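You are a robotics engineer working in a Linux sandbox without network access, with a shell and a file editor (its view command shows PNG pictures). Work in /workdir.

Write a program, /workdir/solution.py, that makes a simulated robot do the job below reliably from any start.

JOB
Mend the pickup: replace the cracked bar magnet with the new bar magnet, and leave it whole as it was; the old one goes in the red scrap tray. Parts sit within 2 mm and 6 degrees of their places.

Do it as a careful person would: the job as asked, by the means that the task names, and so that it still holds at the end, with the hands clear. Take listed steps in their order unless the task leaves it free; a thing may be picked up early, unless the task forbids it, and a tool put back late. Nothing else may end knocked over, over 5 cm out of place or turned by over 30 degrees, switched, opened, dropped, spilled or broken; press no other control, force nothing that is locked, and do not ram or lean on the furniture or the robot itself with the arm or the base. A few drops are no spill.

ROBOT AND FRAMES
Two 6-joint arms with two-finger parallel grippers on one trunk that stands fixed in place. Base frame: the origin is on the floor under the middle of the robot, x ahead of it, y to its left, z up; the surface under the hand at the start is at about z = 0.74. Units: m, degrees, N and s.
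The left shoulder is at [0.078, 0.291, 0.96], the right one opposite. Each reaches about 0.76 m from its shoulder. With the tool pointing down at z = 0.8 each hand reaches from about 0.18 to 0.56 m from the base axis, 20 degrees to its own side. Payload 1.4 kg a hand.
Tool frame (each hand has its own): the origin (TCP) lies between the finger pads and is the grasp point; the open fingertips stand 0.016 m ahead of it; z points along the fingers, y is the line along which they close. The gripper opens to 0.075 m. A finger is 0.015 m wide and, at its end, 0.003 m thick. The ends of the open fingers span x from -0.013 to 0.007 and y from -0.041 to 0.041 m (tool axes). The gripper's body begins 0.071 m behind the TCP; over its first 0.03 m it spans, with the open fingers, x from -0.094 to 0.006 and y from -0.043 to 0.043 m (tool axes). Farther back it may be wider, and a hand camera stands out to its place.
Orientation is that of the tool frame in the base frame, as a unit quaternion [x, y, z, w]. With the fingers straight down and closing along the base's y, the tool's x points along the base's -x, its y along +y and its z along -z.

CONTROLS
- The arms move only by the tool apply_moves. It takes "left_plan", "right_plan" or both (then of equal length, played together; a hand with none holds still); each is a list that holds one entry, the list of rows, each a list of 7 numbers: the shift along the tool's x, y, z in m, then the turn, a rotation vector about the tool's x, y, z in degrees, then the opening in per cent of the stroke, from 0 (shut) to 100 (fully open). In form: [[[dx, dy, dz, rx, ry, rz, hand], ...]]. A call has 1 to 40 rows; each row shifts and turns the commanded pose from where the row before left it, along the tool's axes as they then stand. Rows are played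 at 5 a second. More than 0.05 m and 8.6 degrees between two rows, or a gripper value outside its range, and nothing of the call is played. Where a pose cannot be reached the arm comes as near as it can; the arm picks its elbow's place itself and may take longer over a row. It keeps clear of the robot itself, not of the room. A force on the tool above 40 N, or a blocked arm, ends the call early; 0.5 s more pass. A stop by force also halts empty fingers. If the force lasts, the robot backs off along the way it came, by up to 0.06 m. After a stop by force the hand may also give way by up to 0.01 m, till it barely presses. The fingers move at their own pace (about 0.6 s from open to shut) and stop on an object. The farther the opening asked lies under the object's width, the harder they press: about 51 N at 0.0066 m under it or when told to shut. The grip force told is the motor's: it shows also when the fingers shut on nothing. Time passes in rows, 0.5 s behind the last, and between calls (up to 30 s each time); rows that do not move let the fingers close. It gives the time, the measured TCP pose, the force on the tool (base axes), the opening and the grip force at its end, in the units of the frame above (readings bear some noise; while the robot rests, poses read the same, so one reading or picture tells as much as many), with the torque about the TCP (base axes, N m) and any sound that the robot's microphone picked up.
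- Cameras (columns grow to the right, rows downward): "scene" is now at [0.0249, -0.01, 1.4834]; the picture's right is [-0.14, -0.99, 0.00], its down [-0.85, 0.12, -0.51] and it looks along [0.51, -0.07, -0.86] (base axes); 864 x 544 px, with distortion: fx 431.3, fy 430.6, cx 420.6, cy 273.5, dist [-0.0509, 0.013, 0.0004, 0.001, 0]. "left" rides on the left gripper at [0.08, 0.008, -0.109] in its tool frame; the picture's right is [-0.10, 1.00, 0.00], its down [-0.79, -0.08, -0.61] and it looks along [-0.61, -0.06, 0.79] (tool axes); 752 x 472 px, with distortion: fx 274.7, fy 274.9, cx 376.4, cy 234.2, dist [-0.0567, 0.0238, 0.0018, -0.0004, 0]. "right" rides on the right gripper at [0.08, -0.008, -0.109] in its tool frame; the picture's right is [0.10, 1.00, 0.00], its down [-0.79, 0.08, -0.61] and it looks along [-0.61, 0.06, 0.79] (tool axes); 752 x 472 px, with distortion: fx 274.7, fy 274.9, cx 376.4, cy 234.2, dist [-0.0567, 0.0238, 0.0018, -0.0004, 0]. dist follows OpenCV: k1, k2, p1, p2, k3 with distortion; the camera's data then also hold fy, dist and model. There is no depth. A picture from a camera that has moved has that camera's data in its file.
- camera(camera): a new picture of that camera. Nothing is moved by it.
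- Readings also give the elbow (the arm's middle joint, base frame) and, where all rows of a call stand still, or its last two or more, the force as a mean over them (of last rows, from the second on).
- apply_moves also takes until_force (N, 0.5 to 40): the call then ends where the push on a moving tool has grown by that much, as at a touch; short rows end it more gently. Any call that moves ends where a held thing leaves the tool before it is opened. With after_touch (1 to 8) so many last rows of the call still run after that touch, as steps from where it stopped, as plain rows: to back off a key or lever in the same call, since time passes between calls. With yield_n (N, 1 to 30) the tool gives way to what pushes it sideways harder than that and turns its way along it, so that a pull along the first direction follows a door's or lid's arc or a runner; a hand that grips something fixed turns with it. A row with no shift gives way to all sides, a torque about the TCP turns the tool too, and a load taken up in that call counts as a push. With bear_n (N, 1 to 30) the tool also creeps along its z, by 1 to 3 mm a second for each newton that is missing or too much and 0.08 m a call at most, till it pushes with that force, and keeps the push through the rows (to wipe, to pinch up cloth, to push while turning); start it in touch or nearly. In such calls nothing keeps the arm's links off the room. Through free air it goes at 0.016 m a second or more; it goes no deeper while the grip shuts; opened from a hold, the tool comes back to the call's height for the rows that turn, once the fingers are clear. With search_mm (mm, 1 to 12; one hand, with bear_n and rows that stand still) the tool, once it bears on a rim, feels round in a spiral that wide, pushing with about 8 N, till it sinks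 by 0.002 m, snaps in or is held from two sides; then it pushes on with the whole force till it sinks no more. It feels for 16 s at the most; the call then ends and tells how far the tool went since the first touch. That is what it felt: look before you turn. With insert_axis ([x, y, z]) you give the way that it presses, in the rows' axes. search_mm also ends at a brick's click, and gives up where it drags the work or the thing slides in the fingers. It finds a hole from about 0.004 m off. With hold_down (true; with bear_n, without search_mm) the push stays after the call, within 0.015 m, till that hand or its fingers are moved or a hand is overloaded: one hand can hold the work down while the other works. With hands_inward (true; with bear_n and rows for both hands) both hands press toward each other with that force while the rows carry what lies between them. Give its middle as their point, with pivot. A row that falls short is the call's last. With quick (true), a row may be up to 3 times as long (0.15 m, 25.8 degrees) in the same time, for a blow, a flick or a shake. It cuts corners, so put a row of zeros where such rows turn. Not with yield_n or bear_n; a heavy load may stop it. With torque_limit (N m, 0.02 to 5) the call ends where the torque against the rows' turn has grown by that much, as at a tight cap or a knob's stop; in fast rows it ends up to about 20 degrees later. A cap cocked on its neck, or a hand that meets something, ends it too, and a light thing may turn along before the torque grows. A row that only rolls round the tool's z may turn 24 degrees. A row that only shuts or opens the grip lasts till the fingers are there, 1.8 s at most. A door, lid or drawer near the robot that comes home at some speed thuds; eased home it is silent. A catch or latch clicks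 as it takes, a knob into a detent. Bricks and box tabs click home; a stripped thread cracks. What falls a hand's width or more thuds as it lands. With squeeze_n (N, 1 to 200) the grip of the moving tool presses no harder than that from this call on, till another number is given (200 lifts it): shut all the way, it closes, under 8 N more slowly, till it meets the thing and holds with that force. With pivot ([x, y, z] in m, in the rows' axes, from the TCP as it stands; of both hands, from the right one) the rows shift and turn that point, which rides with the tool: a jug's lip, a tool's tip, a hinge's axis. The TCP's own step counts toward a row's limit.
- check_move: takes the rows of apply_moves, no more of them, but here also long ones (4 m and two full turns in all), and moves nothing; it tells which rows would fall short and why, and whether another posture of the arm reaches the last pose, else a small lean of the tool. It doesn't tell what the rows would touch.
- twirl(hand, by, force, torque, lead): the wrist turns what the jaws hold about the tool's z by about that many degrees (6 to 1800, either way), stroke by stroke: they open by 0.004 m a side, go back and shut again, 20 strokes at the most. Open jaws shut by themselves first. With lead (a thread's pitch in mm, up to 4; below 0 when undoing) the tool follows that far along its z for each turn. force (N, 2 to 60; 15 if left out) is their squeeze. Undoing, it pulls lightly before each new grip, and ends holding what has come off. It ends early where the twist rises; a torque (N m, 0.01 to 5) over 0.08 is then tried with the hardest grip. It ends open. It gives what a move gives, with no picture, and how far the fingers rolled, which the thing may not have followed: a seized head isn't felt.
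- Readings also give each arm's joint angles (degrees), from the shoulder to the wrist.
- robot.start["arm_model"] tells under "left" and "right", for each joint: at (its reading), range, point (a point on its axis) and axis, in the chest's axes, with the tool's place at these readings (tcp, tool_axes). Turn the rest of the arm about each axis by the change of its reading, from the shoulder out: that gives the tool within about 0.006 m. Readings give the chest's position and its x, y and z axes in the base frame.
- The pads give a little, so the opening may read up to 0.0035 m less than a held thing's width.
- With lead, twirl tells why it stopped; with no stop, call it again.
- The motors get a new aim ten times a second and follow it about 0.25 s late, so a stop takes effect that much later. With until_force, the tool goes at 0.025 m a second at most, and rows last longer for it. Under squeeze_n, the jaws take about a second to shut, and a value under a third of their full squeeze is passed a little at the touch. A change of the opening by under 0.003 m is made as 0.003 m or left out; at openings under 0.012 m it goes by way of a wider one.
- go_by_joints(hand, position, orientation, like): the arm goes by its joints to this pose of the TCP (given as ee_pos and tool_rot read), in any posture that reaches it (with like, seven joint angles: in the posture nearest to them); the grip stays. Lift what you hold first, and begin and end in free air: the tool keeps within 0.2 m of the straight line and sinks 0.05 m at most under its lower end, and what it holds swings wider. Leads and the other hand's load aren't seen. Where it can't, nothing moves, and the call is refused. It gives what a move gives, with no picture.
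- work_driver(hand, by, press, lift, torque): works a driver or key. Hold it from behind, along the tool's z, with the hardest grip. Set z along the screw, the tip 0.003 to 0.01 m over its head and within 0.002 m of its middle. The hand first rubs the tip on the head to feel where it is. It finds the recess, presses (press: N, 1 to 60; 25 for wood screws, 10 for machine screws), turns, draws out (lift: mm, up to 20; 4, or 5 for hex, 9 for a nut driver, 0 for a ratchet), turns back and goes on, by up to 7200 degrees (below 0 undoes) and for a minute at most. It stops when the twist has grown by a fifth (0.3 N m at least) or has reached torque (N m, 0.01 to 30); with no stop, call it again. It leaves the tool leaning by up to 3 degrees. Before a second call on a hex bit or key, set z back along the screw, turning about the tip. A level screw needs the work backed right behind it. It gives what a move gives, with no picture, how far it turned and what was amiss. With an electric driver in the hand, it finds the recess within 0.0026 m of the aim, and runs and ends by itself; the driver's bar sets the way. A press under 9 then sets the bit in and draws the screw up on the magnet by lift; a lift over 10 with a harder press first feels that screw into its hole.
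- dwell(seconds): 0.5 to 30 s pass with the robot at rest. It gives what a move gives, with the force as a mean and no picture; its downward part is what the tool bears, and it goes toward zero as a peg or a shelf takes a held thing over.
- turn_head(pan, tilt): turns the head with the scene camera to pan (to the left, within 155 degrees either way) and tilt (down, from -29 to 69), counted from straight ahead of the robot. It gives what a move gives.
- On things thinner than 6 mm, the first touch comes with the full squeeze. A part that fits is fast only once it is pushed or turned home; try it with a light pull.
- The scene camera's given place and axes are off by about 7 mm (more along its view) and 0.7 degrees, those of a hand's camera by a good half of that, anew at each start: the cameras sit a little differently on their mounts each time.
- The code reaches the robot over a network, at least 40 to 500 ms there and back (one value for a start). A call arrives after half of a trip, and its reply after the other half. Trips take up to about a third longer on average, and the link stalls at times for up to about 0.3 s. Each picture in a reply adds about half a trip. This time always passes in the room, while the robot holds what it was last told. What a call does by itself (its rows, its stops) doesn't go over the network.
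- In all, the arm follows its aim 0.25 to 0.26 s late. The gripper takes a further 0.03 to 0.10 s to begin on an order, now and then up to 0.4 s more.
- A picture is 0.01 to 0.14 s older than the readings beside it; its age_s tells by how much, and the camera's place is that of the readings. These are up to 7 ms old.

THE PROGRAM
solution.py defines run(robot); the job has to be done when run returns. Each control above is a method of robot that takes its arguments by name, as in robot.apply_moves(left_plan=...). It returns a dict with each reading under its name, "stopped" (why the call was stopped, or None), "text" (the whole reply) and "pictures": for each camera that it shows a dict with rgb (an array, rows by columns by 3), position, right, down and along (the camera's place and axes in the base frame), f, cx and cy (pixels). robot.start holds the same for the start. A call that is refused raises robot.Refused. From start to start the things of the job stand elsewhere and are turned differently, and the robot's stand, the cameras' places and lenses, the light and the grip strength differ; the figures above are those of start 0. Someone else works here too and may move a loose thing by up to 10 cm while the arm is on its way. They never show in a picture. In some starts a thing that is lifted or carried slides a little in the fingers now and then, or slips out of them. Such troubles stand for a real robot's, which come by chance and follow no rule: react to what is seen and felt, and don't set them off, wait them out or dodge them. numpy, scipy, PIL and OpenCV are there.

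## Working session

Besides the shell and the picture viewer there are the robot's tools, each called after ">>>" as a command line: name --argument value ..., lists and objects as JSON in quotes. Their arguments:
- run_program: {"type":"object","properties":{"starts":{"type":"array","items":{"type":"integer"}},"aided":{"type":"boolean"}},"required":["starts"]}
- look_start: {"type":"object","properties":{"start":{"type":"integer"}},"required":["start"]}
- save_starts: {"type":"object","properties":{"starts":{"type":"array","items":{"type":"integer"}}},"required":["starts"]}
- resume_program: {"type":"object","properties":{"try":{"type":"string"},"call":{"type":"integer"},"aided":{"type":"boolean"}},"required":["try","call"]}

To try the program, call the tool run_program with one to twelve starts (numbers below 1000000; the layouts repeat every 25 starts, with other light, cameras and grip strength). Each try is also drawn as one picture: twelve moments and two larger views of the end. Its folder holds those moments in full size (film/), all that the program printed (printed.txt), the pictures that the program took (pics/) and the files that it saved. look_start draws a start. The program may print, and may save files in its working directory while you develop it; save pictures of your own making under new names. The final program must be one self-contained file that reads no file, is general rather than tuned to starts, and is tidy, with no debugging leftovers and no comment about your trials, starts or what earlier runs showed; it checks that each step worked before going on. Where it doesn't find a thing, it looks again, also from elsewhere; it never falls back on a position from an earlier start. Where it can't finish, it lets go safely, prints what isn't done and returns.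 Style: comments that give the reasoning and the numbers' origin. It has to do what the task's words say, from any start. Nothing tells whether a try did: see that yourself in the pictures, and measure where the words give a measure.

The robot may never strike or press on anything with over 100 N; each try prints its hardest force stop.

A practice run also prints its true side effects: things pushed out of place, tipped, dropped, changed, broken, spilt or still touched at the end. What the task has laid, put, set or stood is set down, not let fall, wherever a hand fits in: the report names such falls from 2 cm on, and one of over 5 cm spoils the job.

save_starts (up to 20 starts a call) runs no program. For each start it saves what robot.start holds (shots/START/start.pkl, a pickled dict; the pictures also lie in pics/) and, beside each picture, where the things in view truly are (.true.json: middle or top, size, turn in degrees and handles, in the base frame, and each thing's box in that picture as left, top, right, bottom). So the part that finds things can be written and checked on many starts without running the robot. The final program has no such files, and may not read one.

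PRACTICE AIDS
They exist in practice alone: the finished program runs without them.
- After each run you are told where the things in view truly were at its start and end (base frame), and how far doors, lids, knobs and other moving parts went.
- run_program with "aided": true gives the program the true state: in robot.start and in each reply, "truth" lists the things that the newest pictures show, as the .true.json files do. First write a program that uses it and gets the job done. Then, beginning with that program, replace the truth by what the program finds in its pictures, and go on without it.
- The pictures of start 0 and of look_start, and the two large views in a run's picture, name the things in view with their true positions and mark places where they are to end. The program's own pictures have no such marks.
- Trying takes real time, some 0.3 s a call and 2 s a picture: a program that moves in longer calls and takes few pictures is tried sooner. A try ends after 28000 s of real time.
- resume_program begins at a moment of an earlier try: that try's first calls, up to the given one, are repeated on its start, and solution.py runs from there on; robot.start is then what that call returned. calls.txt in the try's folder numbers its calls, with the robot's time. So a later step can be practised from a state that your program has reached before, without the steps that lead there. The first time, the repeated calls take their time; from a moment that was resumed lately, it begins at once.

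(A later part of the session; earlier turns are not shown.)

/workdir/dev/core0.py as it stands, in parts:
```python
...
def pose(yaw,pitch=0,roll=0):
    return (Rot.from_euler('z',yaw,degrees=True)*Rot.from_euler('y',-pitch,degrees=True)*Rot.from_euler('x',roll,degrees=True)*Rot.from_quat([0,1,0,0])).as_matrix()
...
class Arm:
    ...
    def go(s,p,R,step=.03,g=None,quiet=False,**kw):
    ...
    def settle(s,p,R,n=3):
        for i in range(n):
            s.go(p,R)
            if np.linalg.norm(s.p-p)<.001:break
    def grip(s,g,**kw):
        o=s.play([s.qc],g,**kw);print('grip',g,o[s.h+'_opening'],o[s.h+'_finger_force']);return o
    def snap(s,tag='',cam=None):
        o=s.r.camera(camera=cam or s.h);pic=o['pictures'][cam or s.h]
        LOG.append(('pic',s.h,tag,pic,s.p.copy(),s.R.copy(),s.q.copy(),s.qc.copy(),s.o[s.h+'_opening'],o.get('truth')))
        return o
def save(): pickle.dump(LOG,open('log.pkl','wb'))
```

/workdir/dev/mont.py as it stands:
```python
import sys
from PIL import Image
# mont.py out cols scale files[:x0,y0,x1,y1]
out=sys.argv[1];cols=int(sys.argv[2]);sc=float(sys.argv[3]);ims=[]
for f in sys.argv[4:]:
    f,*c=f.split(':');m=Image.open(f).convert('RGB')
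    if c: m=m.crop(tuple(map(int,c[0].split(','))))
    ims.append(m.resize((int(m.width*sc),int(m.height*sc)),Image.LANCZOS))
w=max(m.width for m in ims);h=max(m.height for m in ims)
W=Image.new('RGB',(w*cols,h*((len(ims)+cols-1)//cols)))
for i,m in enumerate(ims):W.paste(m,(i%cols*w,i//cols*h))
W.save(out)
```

>>> run_program --starts '[0]' --aided true

```text
start 0: the program ran to its end; ended at 47 s after 38 calls; force stops 0; side effects: none; picture: runs/007_start0/film.png
truly, at the start (base frame, m): new bar magnet middle [0.382, 0.03, 0.743], turned 75.0 degrees; wound bobbin middle [0.495, 0.08, 0.782], turned -90.0 degrees; pickup cover middle [0.495, 0.08, 0.779], turned -90.0 degrees; red scrap tray top [0.505, -0.21, 0.744], turned -90.0 degrees; magnet rest middle [0.425, -0.09, 0.744], turned -90.0 degrees; red scrap tray middle [0.505, -0.21, 0.752], turned -90.0 degrees; pickup leaflet middle [0.678, 0.198, 0.873], turned -88.0 degrees
truly, at the end (base frame, m): new bar magnet middle [0.382, 0.03, 0.743], turned 75.0 degrees; wound bobbin middle [0.494, 0.08, 0.782], turned -90.0 degrees; pickup cover middle [0.395, 0.244, 0.751], turned -89.0 degrees; red scrap tray top [0.505, -0.21, 0.744], turned -90.0 degrees; magnet rest middle [0.425, -0.09, 0.744], turned -90.0 degrees; pickup leaflet middle [0.678, 0.198, 0.873], turned -88.0 degrees; red scrap tray middle [0.505, -0.21, 0.752], turned -90.0 degrees
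.006], 'yaw': 75.0, 'tilt': 0, 'foot_top_z': [0.74, 0.746]}
   T {'name': 'wound bobbin', 'centre': [0.494, 0.08, 0.782], 'size': [0.08, 0.029, 0.012], 'yaw': -90.0, 'tilt': 0, 'foot_top_z': [0.776, 0.788]}
   T {'name': 'pickup cover', 'centre': [0.493, 0.079, 0.837], 'size': [0.087, 0.036, 0.022], 'yaw': -90.0, 'tilt': 0, 'foot_top_z': [0.826, 0.849]}
16.3 goal [0.4  0.25 0.85] err [-2.8  1.3 -0.1] [ 0.3 -0.1  0.4] [2.5, -1.1, -0.5] 0.0357 17.5
17.3 goal [0.4  0.25 0.8 ] err [-3.6  0.2 -1.8] [ 0.   0.5 -0.2] [-0.4, -0.6, 1.6] 0.0357 17.2
19.5 goal [0.4   0.25  0.763] err [-4.6  1.2  1.5] [-0.1  0.8  0.1] [-0.6, -0.6, 3.0] 0.0357 17.0
   T {'name': 'new bar magnet', 'centre': [0.382, 0.03, 0.743], 'size': [0.056, 0.012, 0.006], 'yaw': 75.0, 'tilt': 0, 'foot_top_z': [0.74, 0.746]}
   T {'name': 'wound bobbin', 'centre': [0.494, 0.08, 0.782], 'size': [0.08, 0.029, 0.012], 'yaw': -90.0, 'tilt': 0, 'foot_top_z': [0.776, 0.788]}
   T {'name': 'pickup cover', 'centre': [0.395, 0.244, 0.752], 'size': [0.087, 0.036, 0.022], 'yaw': -89.0, 'tilt': 2, 'foot_top_z': [0.74, 0.764]}
grip 100 0.0747 0.2
21.7 goal [0.4  0.25 0.85] err [1.  0.3 1.3] [-0.  -0.2 -0.1] [1.8, -0.1, -1.5] 0.0747 0.1
23.7 goal [0.495 0.08  0.85 ] err [-0.9  0.9 -0.2] [-0.2  0.3 -0.1] [-4.8, 2.0, -0.2] 0.0747 0.0
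25.2 goal [0.495 0.08  0.815] err [-1.4  1.3 -2.1] [0.1 0.3 0. ] [1.1, -1.1, 0.9] 0.0747 0.2
27.1 goal [0.475 0.11  0.825] err [-0.1 -0.2  0.4] [ 0.  -0.1 -0.1] [1.8, 0.0, 0.6] 0.0747 0.0
30.1 goal [0.495 0.08  0.815] err [-0.2  0.2 -0.1] [-0.1 -0.  -0. ] [0.7, -1.0, -0.1] 0.0747 0.0
33.2 goal [0.495 0.08  0.815] err [-1.8  0.5 -2.4] [0.2 0.2 0.2] [1.0, -0.8, 1.1] 0.0747 0.1
36.2 goal [0.495 0.08  0.815] err [-0.7 -0.9 -1.4] [-0.  -0.1  0.1] [1.3, -1.3, 1.1] 0.0747 0.1
39.1 goal [0.495 0.08  0.815] err [-0.6  0.1 -0.1] [-0.2  0.4 -0. ] [-3.2, 1.2, 1.4] 0.0747 0.0
   T {'name': 'new bar magnet', 'centre': [0.382, 0.03, 0.743], 'size': [0.056, 0.012, 0.006], 'yaw': 75.0, 'tilt': 0, 'foot_top_z': [0.74, 0.746]}
   T {'name': 'wound bobbin', 'centre': [0.494, 0.08, 0.782], 'size': [0.08, 0.029, 0.012], 'yaw': -90.0, 'tilt': 0, 'foot_top_z': [0.776, 0.788]}
   T {'name': 'pickup cover', 'centre': [0.395, 0.244, 0.751], 'size': [0.087, 0.036, 0.022], 'yaw': -89.0, 'tilt': 0, 'foot_top_z': [0.74, 0.762]}
42.8 goal [0.495 0.08  0.845] err [-1.4  0.5 -2.8] [-0.1  0.5  0.3] [3.3, -1.4, 0.5] 0.0747 0.1
46.6 goal [0.495 0.08  0.845] err [-0.1  0.8 -1.9] [-0.   0.   0.2] [-3.5, 0.9, 0.0] 0.0747 0.1
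```

```bash
cd /workdir; ls runs/007_start0/pics/*.png | tr '\n' ' '; grep -v '   T' runs/007_start0/printed.txt | head -12; python3 dev/mont.py pics/m1.png 4 1.25 $(for f in $(ls runs/007_start0/pics/*.png | grep -v 000_); do echo $f:200,0,550,300; done)
```

```text
runs/007_start0/pics/000_left.png runs/007_start0/pics/000_right.png runs/007_start0/pics/000_scene.png runs/007_start0/pics/006_left.png runs/007_start0/pics/009_left.png runs/007_start0/pics/011_left.png runs/007_start0/pics/013_left.png runs/007_start0/pics/018_left.png runs/007_start0/pics/025_left.png runs/007_start0/pics/029_left.png runs/007_start0/pics/032_left.png runs/007_start0/pics/036_left.png runs/007_start0/pics/039_left.png runs/007_start0/pics/043_left.png 2.0 goal [ 0.3  -0.33  0.95] err [-2.1  0.6 -1.9] [-0.1  0.3  0. ] [0.7, 0.8, 1.2] 0.075 0.2
5.8 goal [0.45 0.12 0.88] err [-0.4  0.9 -1.5] [0.  0.3 0.2] [-2.6, 1.5, -0.5] 0.075 0.1
7.0 goal [0.495 0.085 0.83 ] err [-1.2  1.4 -0.5] [0.2 0.4 0. ] [-0.9, 1.1, 0.1] 0.075 0.0
7.9 goal [0.495 0.085 0.795] err [-1.1  0.5 -1.1] [0.2 0.4 0. ] [0.9, -0.2, 0.9] 0.075 0.1
grip 0 0.036 19.0
  NOTE None ['heard: pop']
12.5 goal [0.495 0.085 0.81 ] err [ 0.   1.1 -1.6] [0.2 0.1 0.1] [-2.6, 1.0, -1.2] 0.036 18.6
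14.2 goal [0.495 0.085 0.85 ] err [-0.7  0.6 -1.9] [ 0.2  0.1 -0.1] [-1.9, 0.2, -1.4] 0.036 18.6
16.3 goal [0.4  0.25 0.85] err [-2.8  1.3 -0.1] [ 0.3 -0.1  0.4] [2.5, -1.1, -0.5] 0.0357 17.5
17.3 goal [0.4  0.25 0.8 ] err [-3.6  0.2 -1.8] [ 0.   0.5 -0.2] [-0.4, -0.6, 1.6] 0.0357 17.2
19.5 goal [0.4   0.25  0.763] err [-4.6  1.2  1.5] [-0.1  0.8  0.1] [-0.6, -0.6, 3.0] 0.0357 17.0
grip 100 0.0747 0.2
```

View /workdir/pics/m1.png

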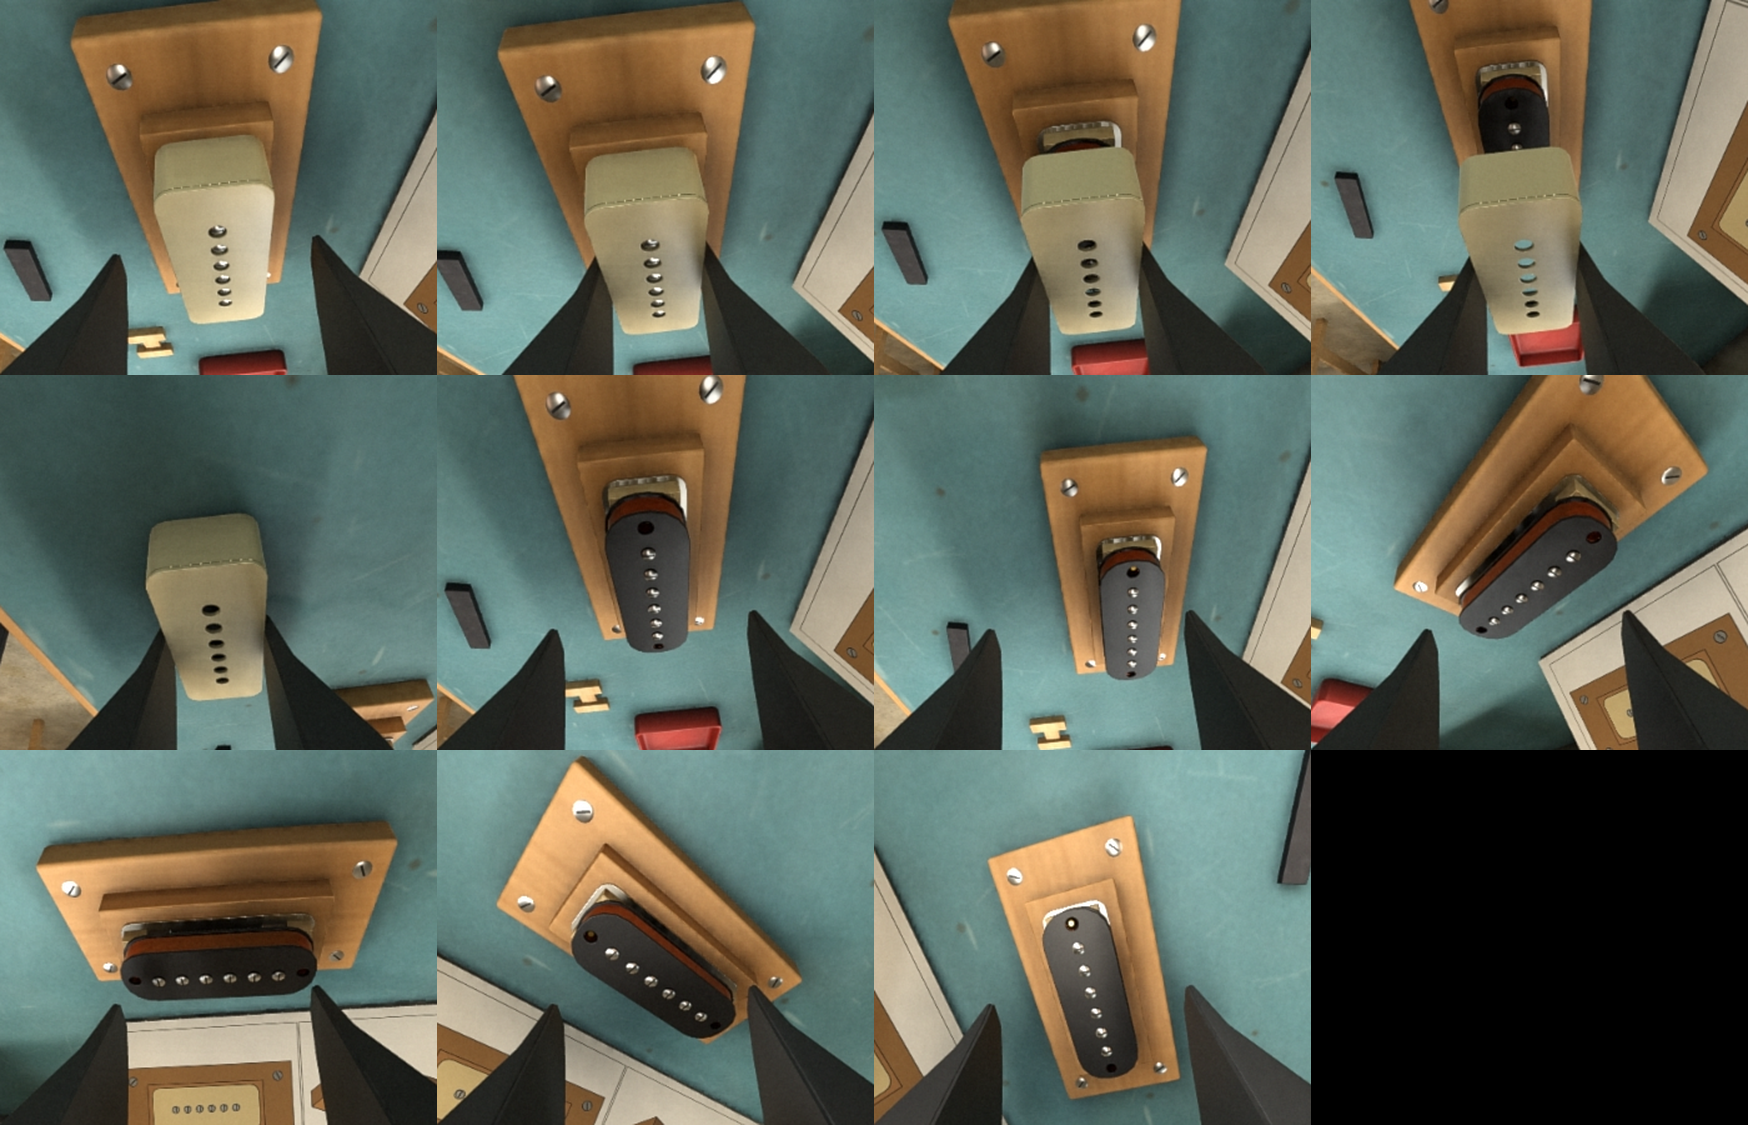

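```bash
cd /workdir; cat > dev/e1.py <<'E'
def run(robot):
    try: main(robot)
    finally: save()
def tr(o):
    for t in o.get('truth') or []:
        if 'centre' in t and not any(k in t['name'] for k in ('leaflet','tray','rest')): print('   T',t['name'],t['centre'],t['size'],t['yaw'],t['tilt'],t['foot_top_z'])
def views(L,tag,c=np.array([.495,.08,.765])):
    for yaw,pit,d in [(-90,20,(0,.0,.04)),(-90,10,(-.02,.01,.04)),(-45,20,(0,0,.04)),(0,20,(0,0,.04)),(0,40,(0.01,0,.04)),(45,10,(0,0,.04)),(80,-10,(0,0,.04)),(80,-25,(0,0,.045))]:
        L.go(c+d+[0,0,.02],pose(yaw,pit),quiet=True);L.go(c+d,pose(yaw,pit));o=L.snap(tag)
    tr(o)
    L.go(c+[0,0,.07],pose(0,20));L.go(c+[0,0,.07],pose(-90,20))
def main(robot):
    L=Arm(robot,'left');Rr=Arm(robot,'right')
    Rr.go([0.30,-0.33,0.95],pose(0))
    R=pose(-90,20)
    L.go([.45,.12,.88],R)
    L.go([.495,.085,.83],R)
    L.settle([.495,.085,.795],R,1)
    L.grip(0,squeeze_n=20)
    L.go([.495,.085,.81],R,step=.005)
    L.go([.495,.085,.85],R,step=.01)
    L.go([.38,.25,.85],R)
    L.go([.38,.25,.80],R)
    L.go([.38,.25,.765],R,step=.005)
    L.grip(100)
    L.go([.38,.25,.85],R)
    L.go([.495,.085,.83],R)
    L.go([.495,.085,.798],R)
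    L.snap('a')
    L.grip(0,squeeze_n=20)
    tr(L.snap('a'))
    L.go([.495,.085,.81],R,step=.005)
    tr(L.snap('a'))
    L.go([.495,.085,.85],R,step=.01)
    tr(L.snap('a'))
    L.go([.46,.25,.85],R)
    L.go([.46,.25,.80],R)
    L.go([.46,.25,.760],R,step=.005)
    tr(L.snap('a'))
    L.grip(80)
    L.go([.46,.25,.85],R)
    L.go([.495,.08,.85],R)
    views(L,'magnet')
E
cat dev/core0.py dev/e1.py > solution.py
```

```text
(no output)
```

>>> run_program --starts '[0]' --aided true

```text
start 0: the program ran to its end; ended at 67 s after 54 calls; force stops 0; side effects: none; picture: runs/008_start0/film.png
truly, at the start (base frame, m): new bar magnet middle [0.382, 0.03, 0.743], turned 75.0 degrees; wound bobbin middle [0.495, 0.08, 0.782], turned -90.0 degrees; pickup cover middle [0.495, 0.08, 0.779], turned -90.0 degrees; red scrap tray top [0.505, -0.21, 0.744], turned -90.0 degrees; magnet rest middle [0.425, -0.09, 0.744], turned -90.0 degrees; red scrap tray middle [0.505, -0.21, 0.752], turned -90.0 degrees; pickup leaflet middle [0.678, 0.198, 0.873], turned -88.0 degrees
truly, at the end (base frame, m): new bar magnet middle [0.382, 0.03, 0.743], turned 75.0 degrees; wound bobbin middle [0.455, 0.245, 0.746], turned -90.0 degrees; pickup cover middle [0.375, 0.245, 0.751], turned -90.0 degrees; cracked bar magnet middle [0.495, 0.08, 0.773], turned -90.0 degrees; red scrap tray top [0.505, -0.21, 0.744], turned -90.0 degrees; magnet rest middle [0.425, -0.09, 0.744], turned -90.0 degrees; pickup leaflet middle [0.678, 0.198, 0.873], turned -88.0 degrees; red scrap tray middle [0.505, -0.21, 0.752], turned -90.0 degrees
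 0.036, 0.022] -90.0 0 [0.74, 0.762]
30.3 goal [0.495 0.085 0.85 ] err [-0.6  3.2 -5. ] [0.4 0.6 0.4] [-0.6, -1.1, -1.8] 0.0285 17.9
   T new bar magnet [0.382, 0.03, 0.743] [0.056, 0.012, 0.006] 75.0 0 [0.74, 0.746]
   T wound bobbin [0.493, 0.08, 0.833] [0.08, 0.029, 0.012] -90.0 1 [0.827, 0.839]
   T pickup cover [0.375, 0.245, 0.751] [0.087, 0.036, 0.022] -90.0 0 [0.74, 0.762]
   T cracked bar magnet [0.495, 0.08, 0.773] [0.056, 0.012, 0.006] -90.0 0 [0.769, 0.776]
32.3 goal [0.46 0.25 0.85] err [-5.1  1.4 -2.4] [0.1 0.7 0.1] [-0.3, -0.6, -0.9] 0.0285 17.5
33.3 goal [0.46 0.25 0.8 ] err [-3.5 -0.3 -3. ] [ 0.1  1.  -0.1] [-1.0, -0.6, 0.6] 0.0285 17.6
35.5 goal [0.46 0.25 0.76] err [-4.5  0.6 -3.9] [0.1 0.8 0. ] [0.3, -0.3, 0.1] 0.0285 17.8
   T new bar magnet [0.382, 0.03, 0.743] [0.056, 0.012, 0.006] 75.0 0 [0.74, 0.746]
   T wound bobbin [0.455, 0.244, 0.747] [0.08, 0.029, 0.012] -90.0 1 [0.741, 0.753]
   T pickup cover [0.375, 0.245, 0.751] [0.087, 0.036, 0.022] -90.0 0 [0.74, 0.762]
grip 80 0.0603 0.0
37.9 goal [0.46 0.25 0.85] err [0.3 1.  0.5] [0.  0.1 0.1] [0.2, -0.7, -1.2] 0.0603 0.1
39.7 goal [0.495 0.08  0.85 ] err [-0.4 -0.1  0.1] [-0.1  0.1 -0. ] [-5.5, 2.5, -0.6] 0.0603 0.0
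41.2 goal [0.495 0.08  0.805] err [-0.6  1.3 -1.7] [0.1 0.5 0.2] [-0.9, 0.8, 0.7] 0.0603 0.0
43.1 goal [0.475 0.09  0.805] err [ 0.5 -1.5  1.4] [-0.3 -0.6  0. ] [0.8, -0.6, 1.3] 0.0603 0.0
46.2 goal [0.495 0.08  0.805] err [-0.6 -1.1  0.4] [-0.1 -0.2 -0.2] [0.8, 0.0, 0.3] 0.0603 0.1
49.2 goal [0.495 0.08  0.805] err [-1.7  0.5 -1.6] [-0.2  0.1 -0. ] [0.8, -0.7, 0.2] 0.0603 0.0
51.5 goal [0.505 0.08  0.805] err [-0.9  0.5 -0.2] [-0.   0.2  0.1] [1.3, 0.0, 1.4] 0.0603 0.1
54.7 goal [0.495 0.08  0.805] err [ 0.1  1.1 -0.7] [ 0.1 -0.   0.1] [2.9, -0.6, 1.2] 0.0603 0.0
57.6 goal [0.495 0.08  0.805] err [ 0.2 -1.2  1.5] [-0.  -0.3 -0.1] [-0.4, 0.4, 1.2] 0.0603 0.0
59.7 goal [0.495 0.08  0.81 ] err [-1.7 -0.5 -0.1] [0.1 0.3 0.1] [-3.2, 1.1, 0.7] 0.0603 0.1
   T new bar magnet [0.382, 0.03, 0.743] [0.056, 0.012, 0.006] 75.0 0 [0.74, 0.746]
   T wound bobbin [0.455, 0.245, 0.746] [0.08, 0.029, 0.012] -90.0 0 [0.74, 0.751]
   T pickup cover [0.375, 0.245, 0.751] [0.087, 0.036, 0.022] -90.0 0 [0.74, 0.762]
   T cracked bar magnet [0.495, 0.08, 0.773] [0.056, 0.012, 0.006] -90.0 0 [0.769, 0.776]
63.6 goal [0.495 0.08  0.835] err [-0.2  0.9 -1.6] [-0.2  0.3 -0. ] [3.6, -2.6, -0.1] 0.0603 0.1
67.2 goal [0.495 0.08  0.835] err [0.  0.9 0.2] [-0.1 -0.   0.4] [-2.9, 0.7, 0.2] 0.0603 0.1
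```

```bash
cd /workdir; d=runs/008_start0; cat $d/printed.txt | head -42; tail -3 $d/calls.txt; python3 dev/mont.py pics/m1.png 5 1.2 $(for f in $(ls $d/pics/*.png | grep -v 000_); do echo $f:225,0,525,280; done)
```

```text
2.0 goal [ 0.3  -0.33  0.95] err [-2.3  1.  -1.7] [-0.3  0.5  0. ] [0.0, 1.0, 0.5] 0.075 0.2
5.8 goal [0.45 0.12 0.88] err [-0.3  1.4 -1.4] [0.4 0.1 0.1] [-3.0, 1.4, -1.0] 0.075 0.1
7.0 goal [0.495 0.085 0.83 ] err [-2.5  2.1 -1.1] [0.2 0.8 0.1] [-4.0, 2.4, 0.7] 0.075 0.0
8.0 goal [0.495 0.085 0.795] err [-1.   0.5 -1.9] [0.3 0.4 0.3] [2.9, -1.9, 0.8] 0.075 0.0
grip 0 0.0357 18.6
  NOTE None ['heard: pop']
12.3 goal [0.495 0.085 0.81 ] err [ 0.3  1.4 -3. ] [ 0.1 -0.1  0.3] [-2.0, 0.5, -0.9] 0.0357 18.0
13.9 goal [0.495 0.085 0.85 ] err [-0.3  0.2 -2.5] [ 0.1  0.3 -0.1] [-2.1, 0.9, -0.5] 0.0357 18.4
15.8 goal [0.38 0.25 0.85] err [-1.2  1.   0.1] [ 0.3 -0.1  0.1] [3.7, -0.7, -0.5] 0.0357 17.8
16.8 goal [0.38 0.25 0.8 ] err [-3.9  1.  -1.9] [0.4 0.6 0.1] [0.2, 1.0, 0.9] 0.0357 17.8
18.8 goal [0.38  0.25  0.765] err [-4.1  1.1 -3.2] [ 0.4  0.7 -0. ] [0.6, 0.5, 1.5] 0.0357 18.4
grip 100 0.0747 0.1
20.9 goal [0.38 0.25 0.85] err [0.3 1.7 0.9] [ 0.3 -0.1  0.1] [-2.5, -0.4, -1.6] 0.0747 0.2
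22.9 goal [0.495 0.085 0.83 ] err [-1.7  0.9  0.1] [0.1 0.2 0.1] [-4.9, 1.8, 0.2] 0.0747 0.1
23.9 goal [0.495 0.085 0.798] err [-2.2  0.8 -0.7] [-0.   0.2  0.1] [-2.6, 2.0, -0.4] 0.0747 0.2
grip 0 0.0285 18.1
   T new bar magnet [0.382, 0.03, 0.743] [0.056, 0.012, 0.006] 75.0 0 [0.74, 0.746]
   T wound bobbin [0.495, 0.079, 0.782] [0.08, 0.029, 0.012] -90.0 1 [0.776, 0.788]
   T pickup cover [0.375, 0.245, 0.751] [0.087, 0.036, 0.022] -90.0 0 [0.74, 0.762]
28.6 goal [0.495 0.085 0.81 ] err [-1.9  0.6 -3.4] [ 0.3  0.3 -0.1] [-0.4, -1.1, -1.4] 0.0285 18.0
   T new bar magnet [0.382, 0.03, 0.743] [0.056, 0.012, 0.006] 75.0 0 [0.74, 0.746]
   T wound bobbin [0.492, 0.08, 0.795] [0.08, 0.029, 0.012] -90.0 0 [0.789, 0.801]
   T pickup cover [0.375, 0.245, 0.751] [0.087, 0.036, 0.022] -90.0 0 [0.74, 0.762]
30.3 goal [0.495 0.085 0.85 ] err [-0.6  3.2 -5. ] [0.4 0.6 0.4] [-0.6, -1.1, -1.8] 0.0285 17.9
   T new bar magnet [0.382, 0.03, 0.743] [0.056, 0.012, 0.006] 75.0 0 [0.74, 0.746]
   T wound bobbin [0.493, 0.08, 0.833] [0.08, 0.029, 0.012] -90.0 1 [0.827, 0.839]
   T pickup cover [0.375, 0.245, 0.751] [0.087, 0.036, 0.022] -90.0 0 [0.74, 0.762]
   T cracked bar magnet [0.495, 0.08, 0.773] [0.056, 0.012, 0.006] -90.0 0 [0.769, 0.776]
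32.3 goal [0.46 0.25 0.85] err [-5.1  1.4 -2.4] [0.1 0.7 0.1] [-0.3, -0.6, -0.9] 0.0285 17.5
33.3 goal [0.46 0.25 0.8 ] err [-3.5 -0.3 -3. ] [ 0.1  1.  -0.1] [-1.0, -0.6, 0.6] 0.0285 17.6
35.5 goal [0.46 0.25 0.76] err [-4.5  0.6 -3.9] [0.1 0.8 0. ] [0.3, -0.3, 0.1] 0.0285 17.8
   T new bar magnet [0.382, 0.03, 0.743] [0.056, 0.012, 0.006] 75.0 0 [0.74, 0.746]
   T wound bobbin [0.455, 0.244, 0.747] [0.08, 0.029, 0.012] -90.0 1 [0.741, 0.753]
   T pickup cover [0.375, 0.245, 0.751] [0.087, 0.036, 0.022] -90.0 0 [0.74, 0.762]
grip 80 0.0603 0.0
37.9 goal [0.46 0.25 0.85] err [0.3 1.  0.5] [0.  0.1 0.1] [0.2, -0.7, -1.2] 0.0603 0.1
39.7 goal [0.495 0.08  0.85 ] err [-0.4 -0.1  0.1] [-0.1  0.1 -0. ] [-5.5, 2.5, -0.6] 0.0603 0.0
41.2 goal [0.495 0.08  0.805] err [-0.6  1.3 -1.7] [0.1 0.5 0.2] [-0.9, 0.8, 0.7] 0.0603 0.0
43.1 goal [0.475 0.09  0.805] err [ 0.5 -1.5  1.4] [-0.3 -0.6  0. ] [0.8, -0.6, 1.3] 0.0603 0.0
46.2 goal [0.495 0.08  0.805] err [-0.6 -1.1  0.4] [-0.1 -0.2 -0.2] [0.8, 0.0, 0.3] 0.0603 0.1
49.2 goal [0.495 0.08  0.805] err [-1.7  0.5 -1.6] [-0.2  0.1 -0. ] [0.8, -0.7, 0.2] 0.0603 0.0
51.5 goal [0.505 0.08  0.805] err [-0.9  0.5 -0.2] [-0.   0.2  0.1] [1.3, 0.0, 1.4] 0.0603 0.1
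52 59.8 s camera
53 63.6 s apply_moves
54 67.2 s apply_moves
```

View /workdir/pics/m1.png

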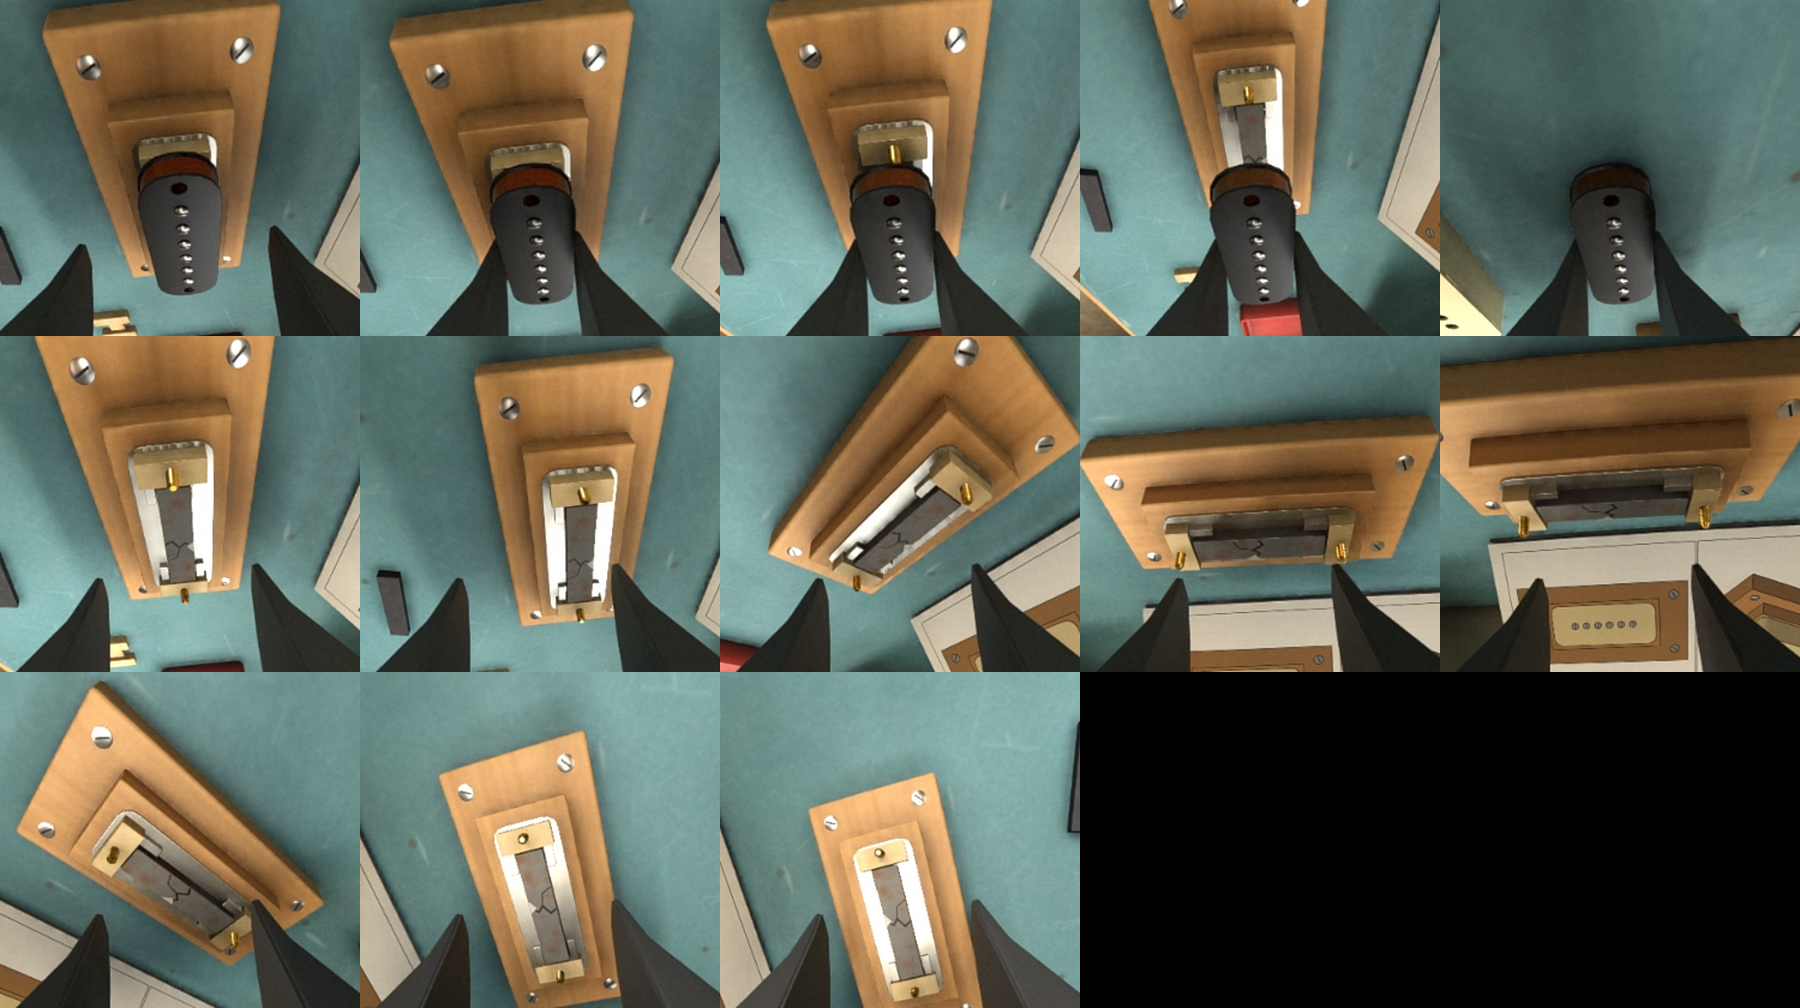

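```bash
cd /workdir; cat > dev/e1.py <<'E'
def run(robot):
    try: main(robot)
    finally: save()
def tr(o):
    for t in o.get('truth') or []:
        if 'centre' in t and not any(k in t['name'] for k in ('leaflet','tray','rest')): print('   T',t['name'],t['centre'],t['size'],t['yaw'],t['tilt'],t['foot_top_z'])
def main(robot):
    L=Arm(robot,'left');L.g=40
    R=pose(-90,20)
    L.go([.495,.085,.81],R)
    L.go([.495,.085,.795],R)
    L.snap('a')
    for z in (.792,.789,.786,.783): L.go([.495,.085,z],R)
    L.snap('a')
    L.grip(0,squeeze_n=20)
    tr(L.snap('a'))
    L.go([.495,.085,.80],R,step=.005)
    tr(L.snap('a'))
    L.go([.495,.085,.85],R,step=.01)
    L.go([.42,.15,.85],R)
    L.go([.42,.15,.79],R)
    L.go([.42,.15,.758],R,step=.005)
    tr(L.snap('a'))
    L.grip(60)
    L.go([.42,.15,.85],R);L.grip(100)
    c=np.array([.495,.08,.765])
    for yaw,pit,d in [(-90,20,(0,.0,.04)),(-90,10,(-.02,.01,.04)),(-90,35,(0,-.04,.045)),(-60,40,(0.02,-.04,.05)),(-45,20,(0,0,.04)),(0,20,(0,0,.04)),(0,40,(0.04,0,.05)),(45,10,(0,0,.04)),(80,-10,(0,0,.04)),(80,-25,(0,0,.045))]:
        L.go(c+d+[0,0,.02],pose(yaw,pit),quiet=True);L.go(c+d,pose(yaw,pit));o=L.snap('empty')
    tr(o)
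    L.go(c+[0,0,.07],pose(0,20));L.go(c+[0,0,.07],pose(-90,20))
E
cat dev/core0.py dev/e1.py > solution.py
```

```text
(no output)
```

>>> resume_program --try "008_start0" --call 54 --aided true

```text
start 0: the program ran to its end; ended at 117 s after 52 calls; force stops 0; side effects: none; picture: runs/009_start0/film.png
truly, at the start (base frame, m): new bar magnet middle [0.382, 0.03, 0.743], turned 75.0 degrees; wound bobbin middle [0.495, 0.08, 0.782], turned -90.0 degrees; pickup cover middle [0.495, 0.08, 0.779], turned -90.0 degrees; red scrap tray top [0.505, -0.21, 0.744], turned -90.0 degrees; magnet rest middle [0.425, -0.09, 0.744], turned -90.0 degrees; red scrap tray middle [0.505, -0.21, 0.752], turned -90.0 degrees; pickup leaflet middle [0.678, 0.198, 0.873], turned -88.0 degrees
truly, at the end (base frame, m): new bar magnet middle [0.382, 0.03, 0.743], turned 75.0 degrees; wound bobbin middle [0.455, 0.245, 0.746], turned -90.0 degrees; pickup cover middle [0.375, 0.245, 0.751], turned -90.0 degrees; cracked bar magnet middle [0.415, 0.145, 0.743], turned -90.0 degrees; red scrap tray top [0.505, -0.21, 0.744], turned -90.0 degrees; magnet rest middle [0.425, -0.09, 0.744], turned -90.0 degrees; pickup leaflet middle [0.678, 0.198, 0.873], turned -88.0 degrees; red scrap tray middle [0.505, -0.21, 0.752], turned -90.0 degrees
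 0.751] [0.087, 0.036, 0.022] -90.0 0 [0.74, 0.762]
   T cracked bar magnet [0.493, 0.08, 0.781] [0.056, 0.012, 0.006] -90.0 1 [0.777, 0.785]
77.5 goal [0.495 0.085 0.85 ] err [ 0.3  0.8 -4.9] [ 0.2  0.8 -0.6] [-0.4, 0.1, -2.0] 0.0117 18.7
78.9 goal [0.42 0.15 0.85] err [ 0.7  1.7 -3.1] [ 0.   1.1 -0.5] [3.1, -2.1, -0.8] 0.0117 18.1
79.9 goal [0.42 0.15 0.79] err [-2.1  0.6 -4.4] [ 0.2  1.3 -0.6] [0.5, 0.3, 1.4] 0.0117 18.7
81.7 goal [0.42  0.15  0.758] err [-3.3  1.  -3.9] [ 0.4  1.5 -0.7] [0.6, -0.4, 3.0] 0.0117 18.9
   T new bar magnet [0.382, 0.03, 0.743] [0.056, 0.012, 0.006] 75.0 0 [0.74, 0.746]
   T wound bobbin [0.455, 0.245, 0.746] [0.08, 0.029, 0.012] -90.0 0 [0.74, 0.751]
   T pickup cover [0.375, 0.245, 0.751] [0.087, 0.036, 0.022] -90.0 0 [0.74, 0.762]
   T cracked bar magnet [0.415, 0.145, 0.743] [0.056, 0.012, 0.006] -90.0 1 [0.74, 0.747]
grip 60 0.0444 0.1
84.1 goal [0.42 0.15 0.85] err [ 1.3  0.5 -2.3] [-0.   0.8 -0.4] [-0.5, 0.0, -1.5] 0.0447 0.1
grip 100 0.0747 0.1
87.2 goal [0.495 0.08  0.805] err [-1.3  0.2 -4.2] [-0.1  0.6 -0.6] [1.2, -0.3, 0.7] 0.0747 0.1
89.1 goal [0.475 0.09  0.805] err [ 1.6 -2.8  3.2] [-0.5 -0.3 -0.6] [1.0, -0.2, 1.7] 0.0747 0.2
91.5 goal [0.495 0.04  0.81 ] err [-2.8  0.5 -3.7] [ 0.3  1.  -0.6] [-2.2, 1.0, 0.5] 0.0747 0.1
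94.1 goal [0.515 0.04  0.815] err [-0.5 -0.3 -2.8] [-0.3  0.4 -0.5] [0.4, 0.5, 1.4] 0.0747 0.0
96.6 goal [0.495 0.08  0.805] err [-1.5 -0.3 -4.5] [-0.1  1.1 -0.6] [1.2, -0.2, 0.8] 0.0747 0.0
99.8 goal [0.495 0.08  0.805] err [-0.3 -0.3 -4.2] [-0.1  0.4 -0.6] [-3.7, 0.9, 1.2] 0.0747 0.0
102.0 goal [0.535 0.08  0.815] err [ 0.   0.4 -3.9] [-0.4  0.5 -0.4] [-0.2, -0.6, 1.6] 0.0747 0.0
105.3 goal [0.495 0.08  0.805] err [ 2.2 -2.2  5.3] [-0.1 -0.6 -0.6] [3.1, -1.1, 1.4] 0.0747 0.1
108.1 goal [0.495 0.08  0.805] err [-0.8 -0.4  1.2] [-0.   0.3 -0.5] [-1.1, -0.5, 1.2] 0.0747 0.1
110.2 goal [0.495 0.08  0.81 ] err [-0.4 -1.  -4.1] [ 0.2  0.9 -0.6] [-2.7, 0.2, 1.0] 0.0747 0.1
   T new bar magnet [0.382, 0.03, 0.743] [0.056, 0.012, 0.006] 75.0 0 [0.74, 0.746]
   T wound bobbin [0.455, 0.245, 0.746] [0.08, 0.029, 0.012] -90.0 0 [0.74, 0.751]
   T pickup cover [0.375, 0.245, 0.751] [0.087, 0.036, 0.022] -90.0 0 [0.74, 0.762]
   T cracked bar magnet [0.415, 0.145, 0.743] [0.056, 0.012, 0.006] -90.0 0 [0.74, 0.746]
113.9 goal [0.495 0.08  0.835] err [-1.4  0.3 -6.2] [-0.1  1.1 -0.4] [3.7, -2.4, -0.1] 0.0747 0.0
117.5 goal [0.495 0.08  0.835] err [-0.1  0.  -4.3] [ 0.   0.7 -0.2] [-3.4, 0.7, 0.2] 0.0747 0.0
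```

```bash
cd /workdir; d=runs/009_start0; grep -v -E 'T (new|wound|pickup)' $d/printed.txt | head -12; ls $d/pics/*.png | xargs -n1 basename | tr '\n' ' '; python3 dev/mont.py pics/m1.png 5 1.2 $(for f in $(ls $d/pics/*left.png | tail -15); do echo $f:225,0,525,280; done)
```

```text
68.2 goal [0.495 0.085 0.81 ] err [-0.3  2.2 -5.6] [ 0.1  1.  -0.6] [-2.6, 1.4, 0.0] 0.0444 0.0
68.9 goal [0.495 0.085 0.795] err [ 1.5 -0.6  5.9] [-0.2  0.2 -0.5] [-2.1, -0.1, 0.0] 0.0324 0.1
69.8 goal [0.495 0.085 0.792] err [ 1.2 -0.6  3. ] [-0.3 -0.2 -0.5] [2.0, 0.1, 1.0] 0.0294 0.0
70.6 goal [0.495 0.085 0.789] err [-2.5  1.6 -5.3] [ 0.2  1.  -0.4] [-3.3, 1.4, 2.7] 0.0294 0.1
71.4 goal [0.495 0.085 0.786] err [-1.6  1.1 -2. ] [ 0.   0.8 -0.6] [-2.6, 1.4, -0.2] 0.0294 0.1
72.1 goal [0.495 0.085 0.783] err [-0.9  0.3  1.1] [-0.   0.6 -0.5] [-0.5, 0.3, 0.9] 0.0294 0.1
grip 0 0.0117 18.8
   T cracked bar magnet [0.495, 0.079, 0.773] [0.056, 0.012, 0.006] -90.0 0 [0.769, 0.776]
75.7 goal [0.495 0.085 0.8  ] err [-0.9  0.7 -6.3] [ 0.3  1.3 -0.3] [1.5, 1.1, -1.9] 0.0117 18.6
   T cracked bar magnet [0.493, 0.08, 0.781] [0.056, 0.012, 0.006] -90.0 1 [0.777, 0.785]
77.5 goal [0.495 0.085 0.85 ] err [ 0.3  0.8 -4.9] [ 0.2  0.8 -0.6] [-0.4, 0.1, -2.0] 0.0117 18.7
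78.9 goal [0.42 0.15 0.85] err [ 0.7  1.7 -3.1] [ 0.   1.1 -0.5] [3.1, -2.1, -0.8] 0.0117 18.1
070_left.png 075_left.png 078_left.png 080_left.png 086_left.png 093_left.png 097_left.png 100_left.png 104_left.png 107_left.png 111_left.png 114_left.png 118_left.png 121_left.png 125_left.png 
```

View /workdir/pics/m1.png

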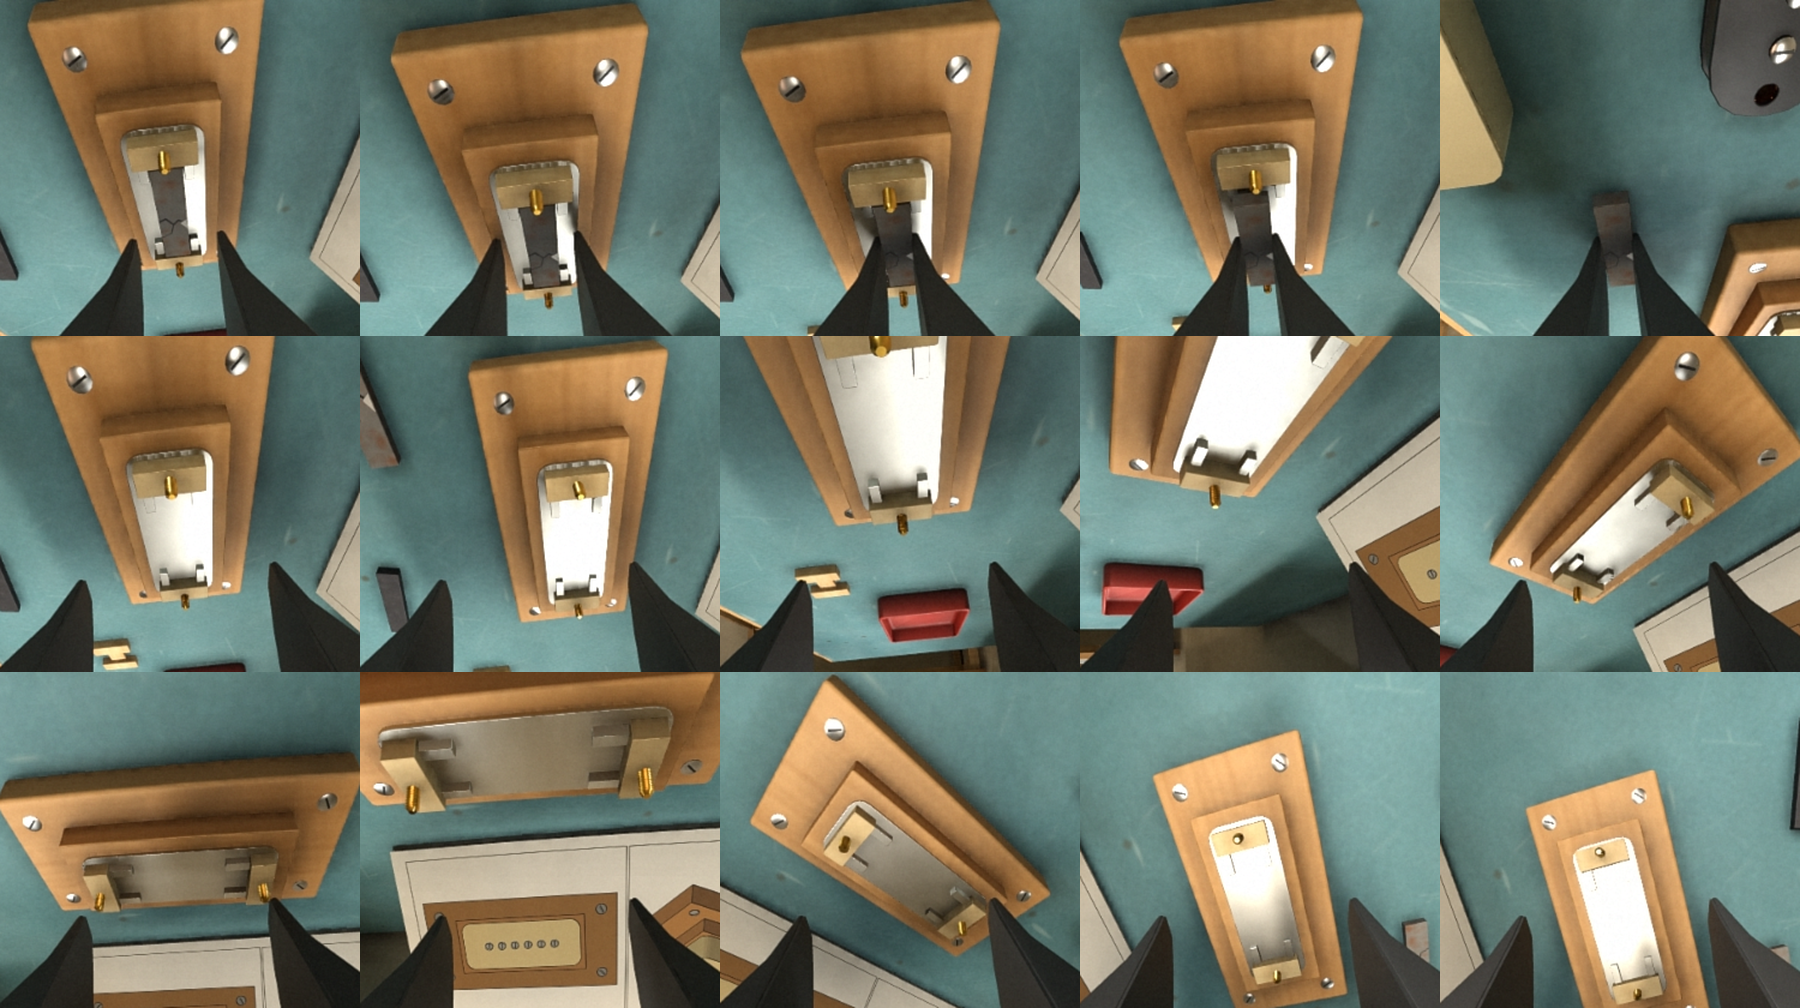

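```bash
cd /workdir; d=runs/009_start0/pics; python3 dev/mont.py pics/m1.png 2 3 $d/111_left.png:215,0,535,150 $d/114_left.png:215,0,535,150 $d/107_left.png:215,60,535,230 $d/118_left.png:215,60,535,230 runs/008_start0/pics/0{20,24}_left.png:215,80,535,260; ls runs/008_start0/pics/*.png | xargs -n1 basename | tr '\n' ' '
```

```text
000_left.png 000_right.png 000_scene.png 019_left.png 022_left.png 024_left.png 026_left.png 031_left.png 038_left.png 042_left.png 045_left.png 049_left.png 052_left.png 056_left.png 059_left.png 063_left.png Traceback (most recent call last):
  File "/workdir/dev/mont.py", line 6, in <module>
    f,*c=f.split(':');m=Image.open(f).convert('RGB')
                        ~~~~~~~~~~^^^
    fp = builtins.open(filename, "rb")
FileNotFoundError: [Errno 2] No such file or directory: 'runs/008_start0/pics/020_left.png'
```

```bash
cd /workdir; d=runs/009_start0/pics; python3 dev/mont.py pics/m1.png 2 3 $d/111_left.png:215,0,535,150 $d/114_left.png:215,0,535,190 $d/107_left.png:215,60,535,230 $d/118_left.png:215,60,535,230 runs/008_start0/pics/0{24,49}_left.png:215,60,535,240
```

```text
(no output)
```

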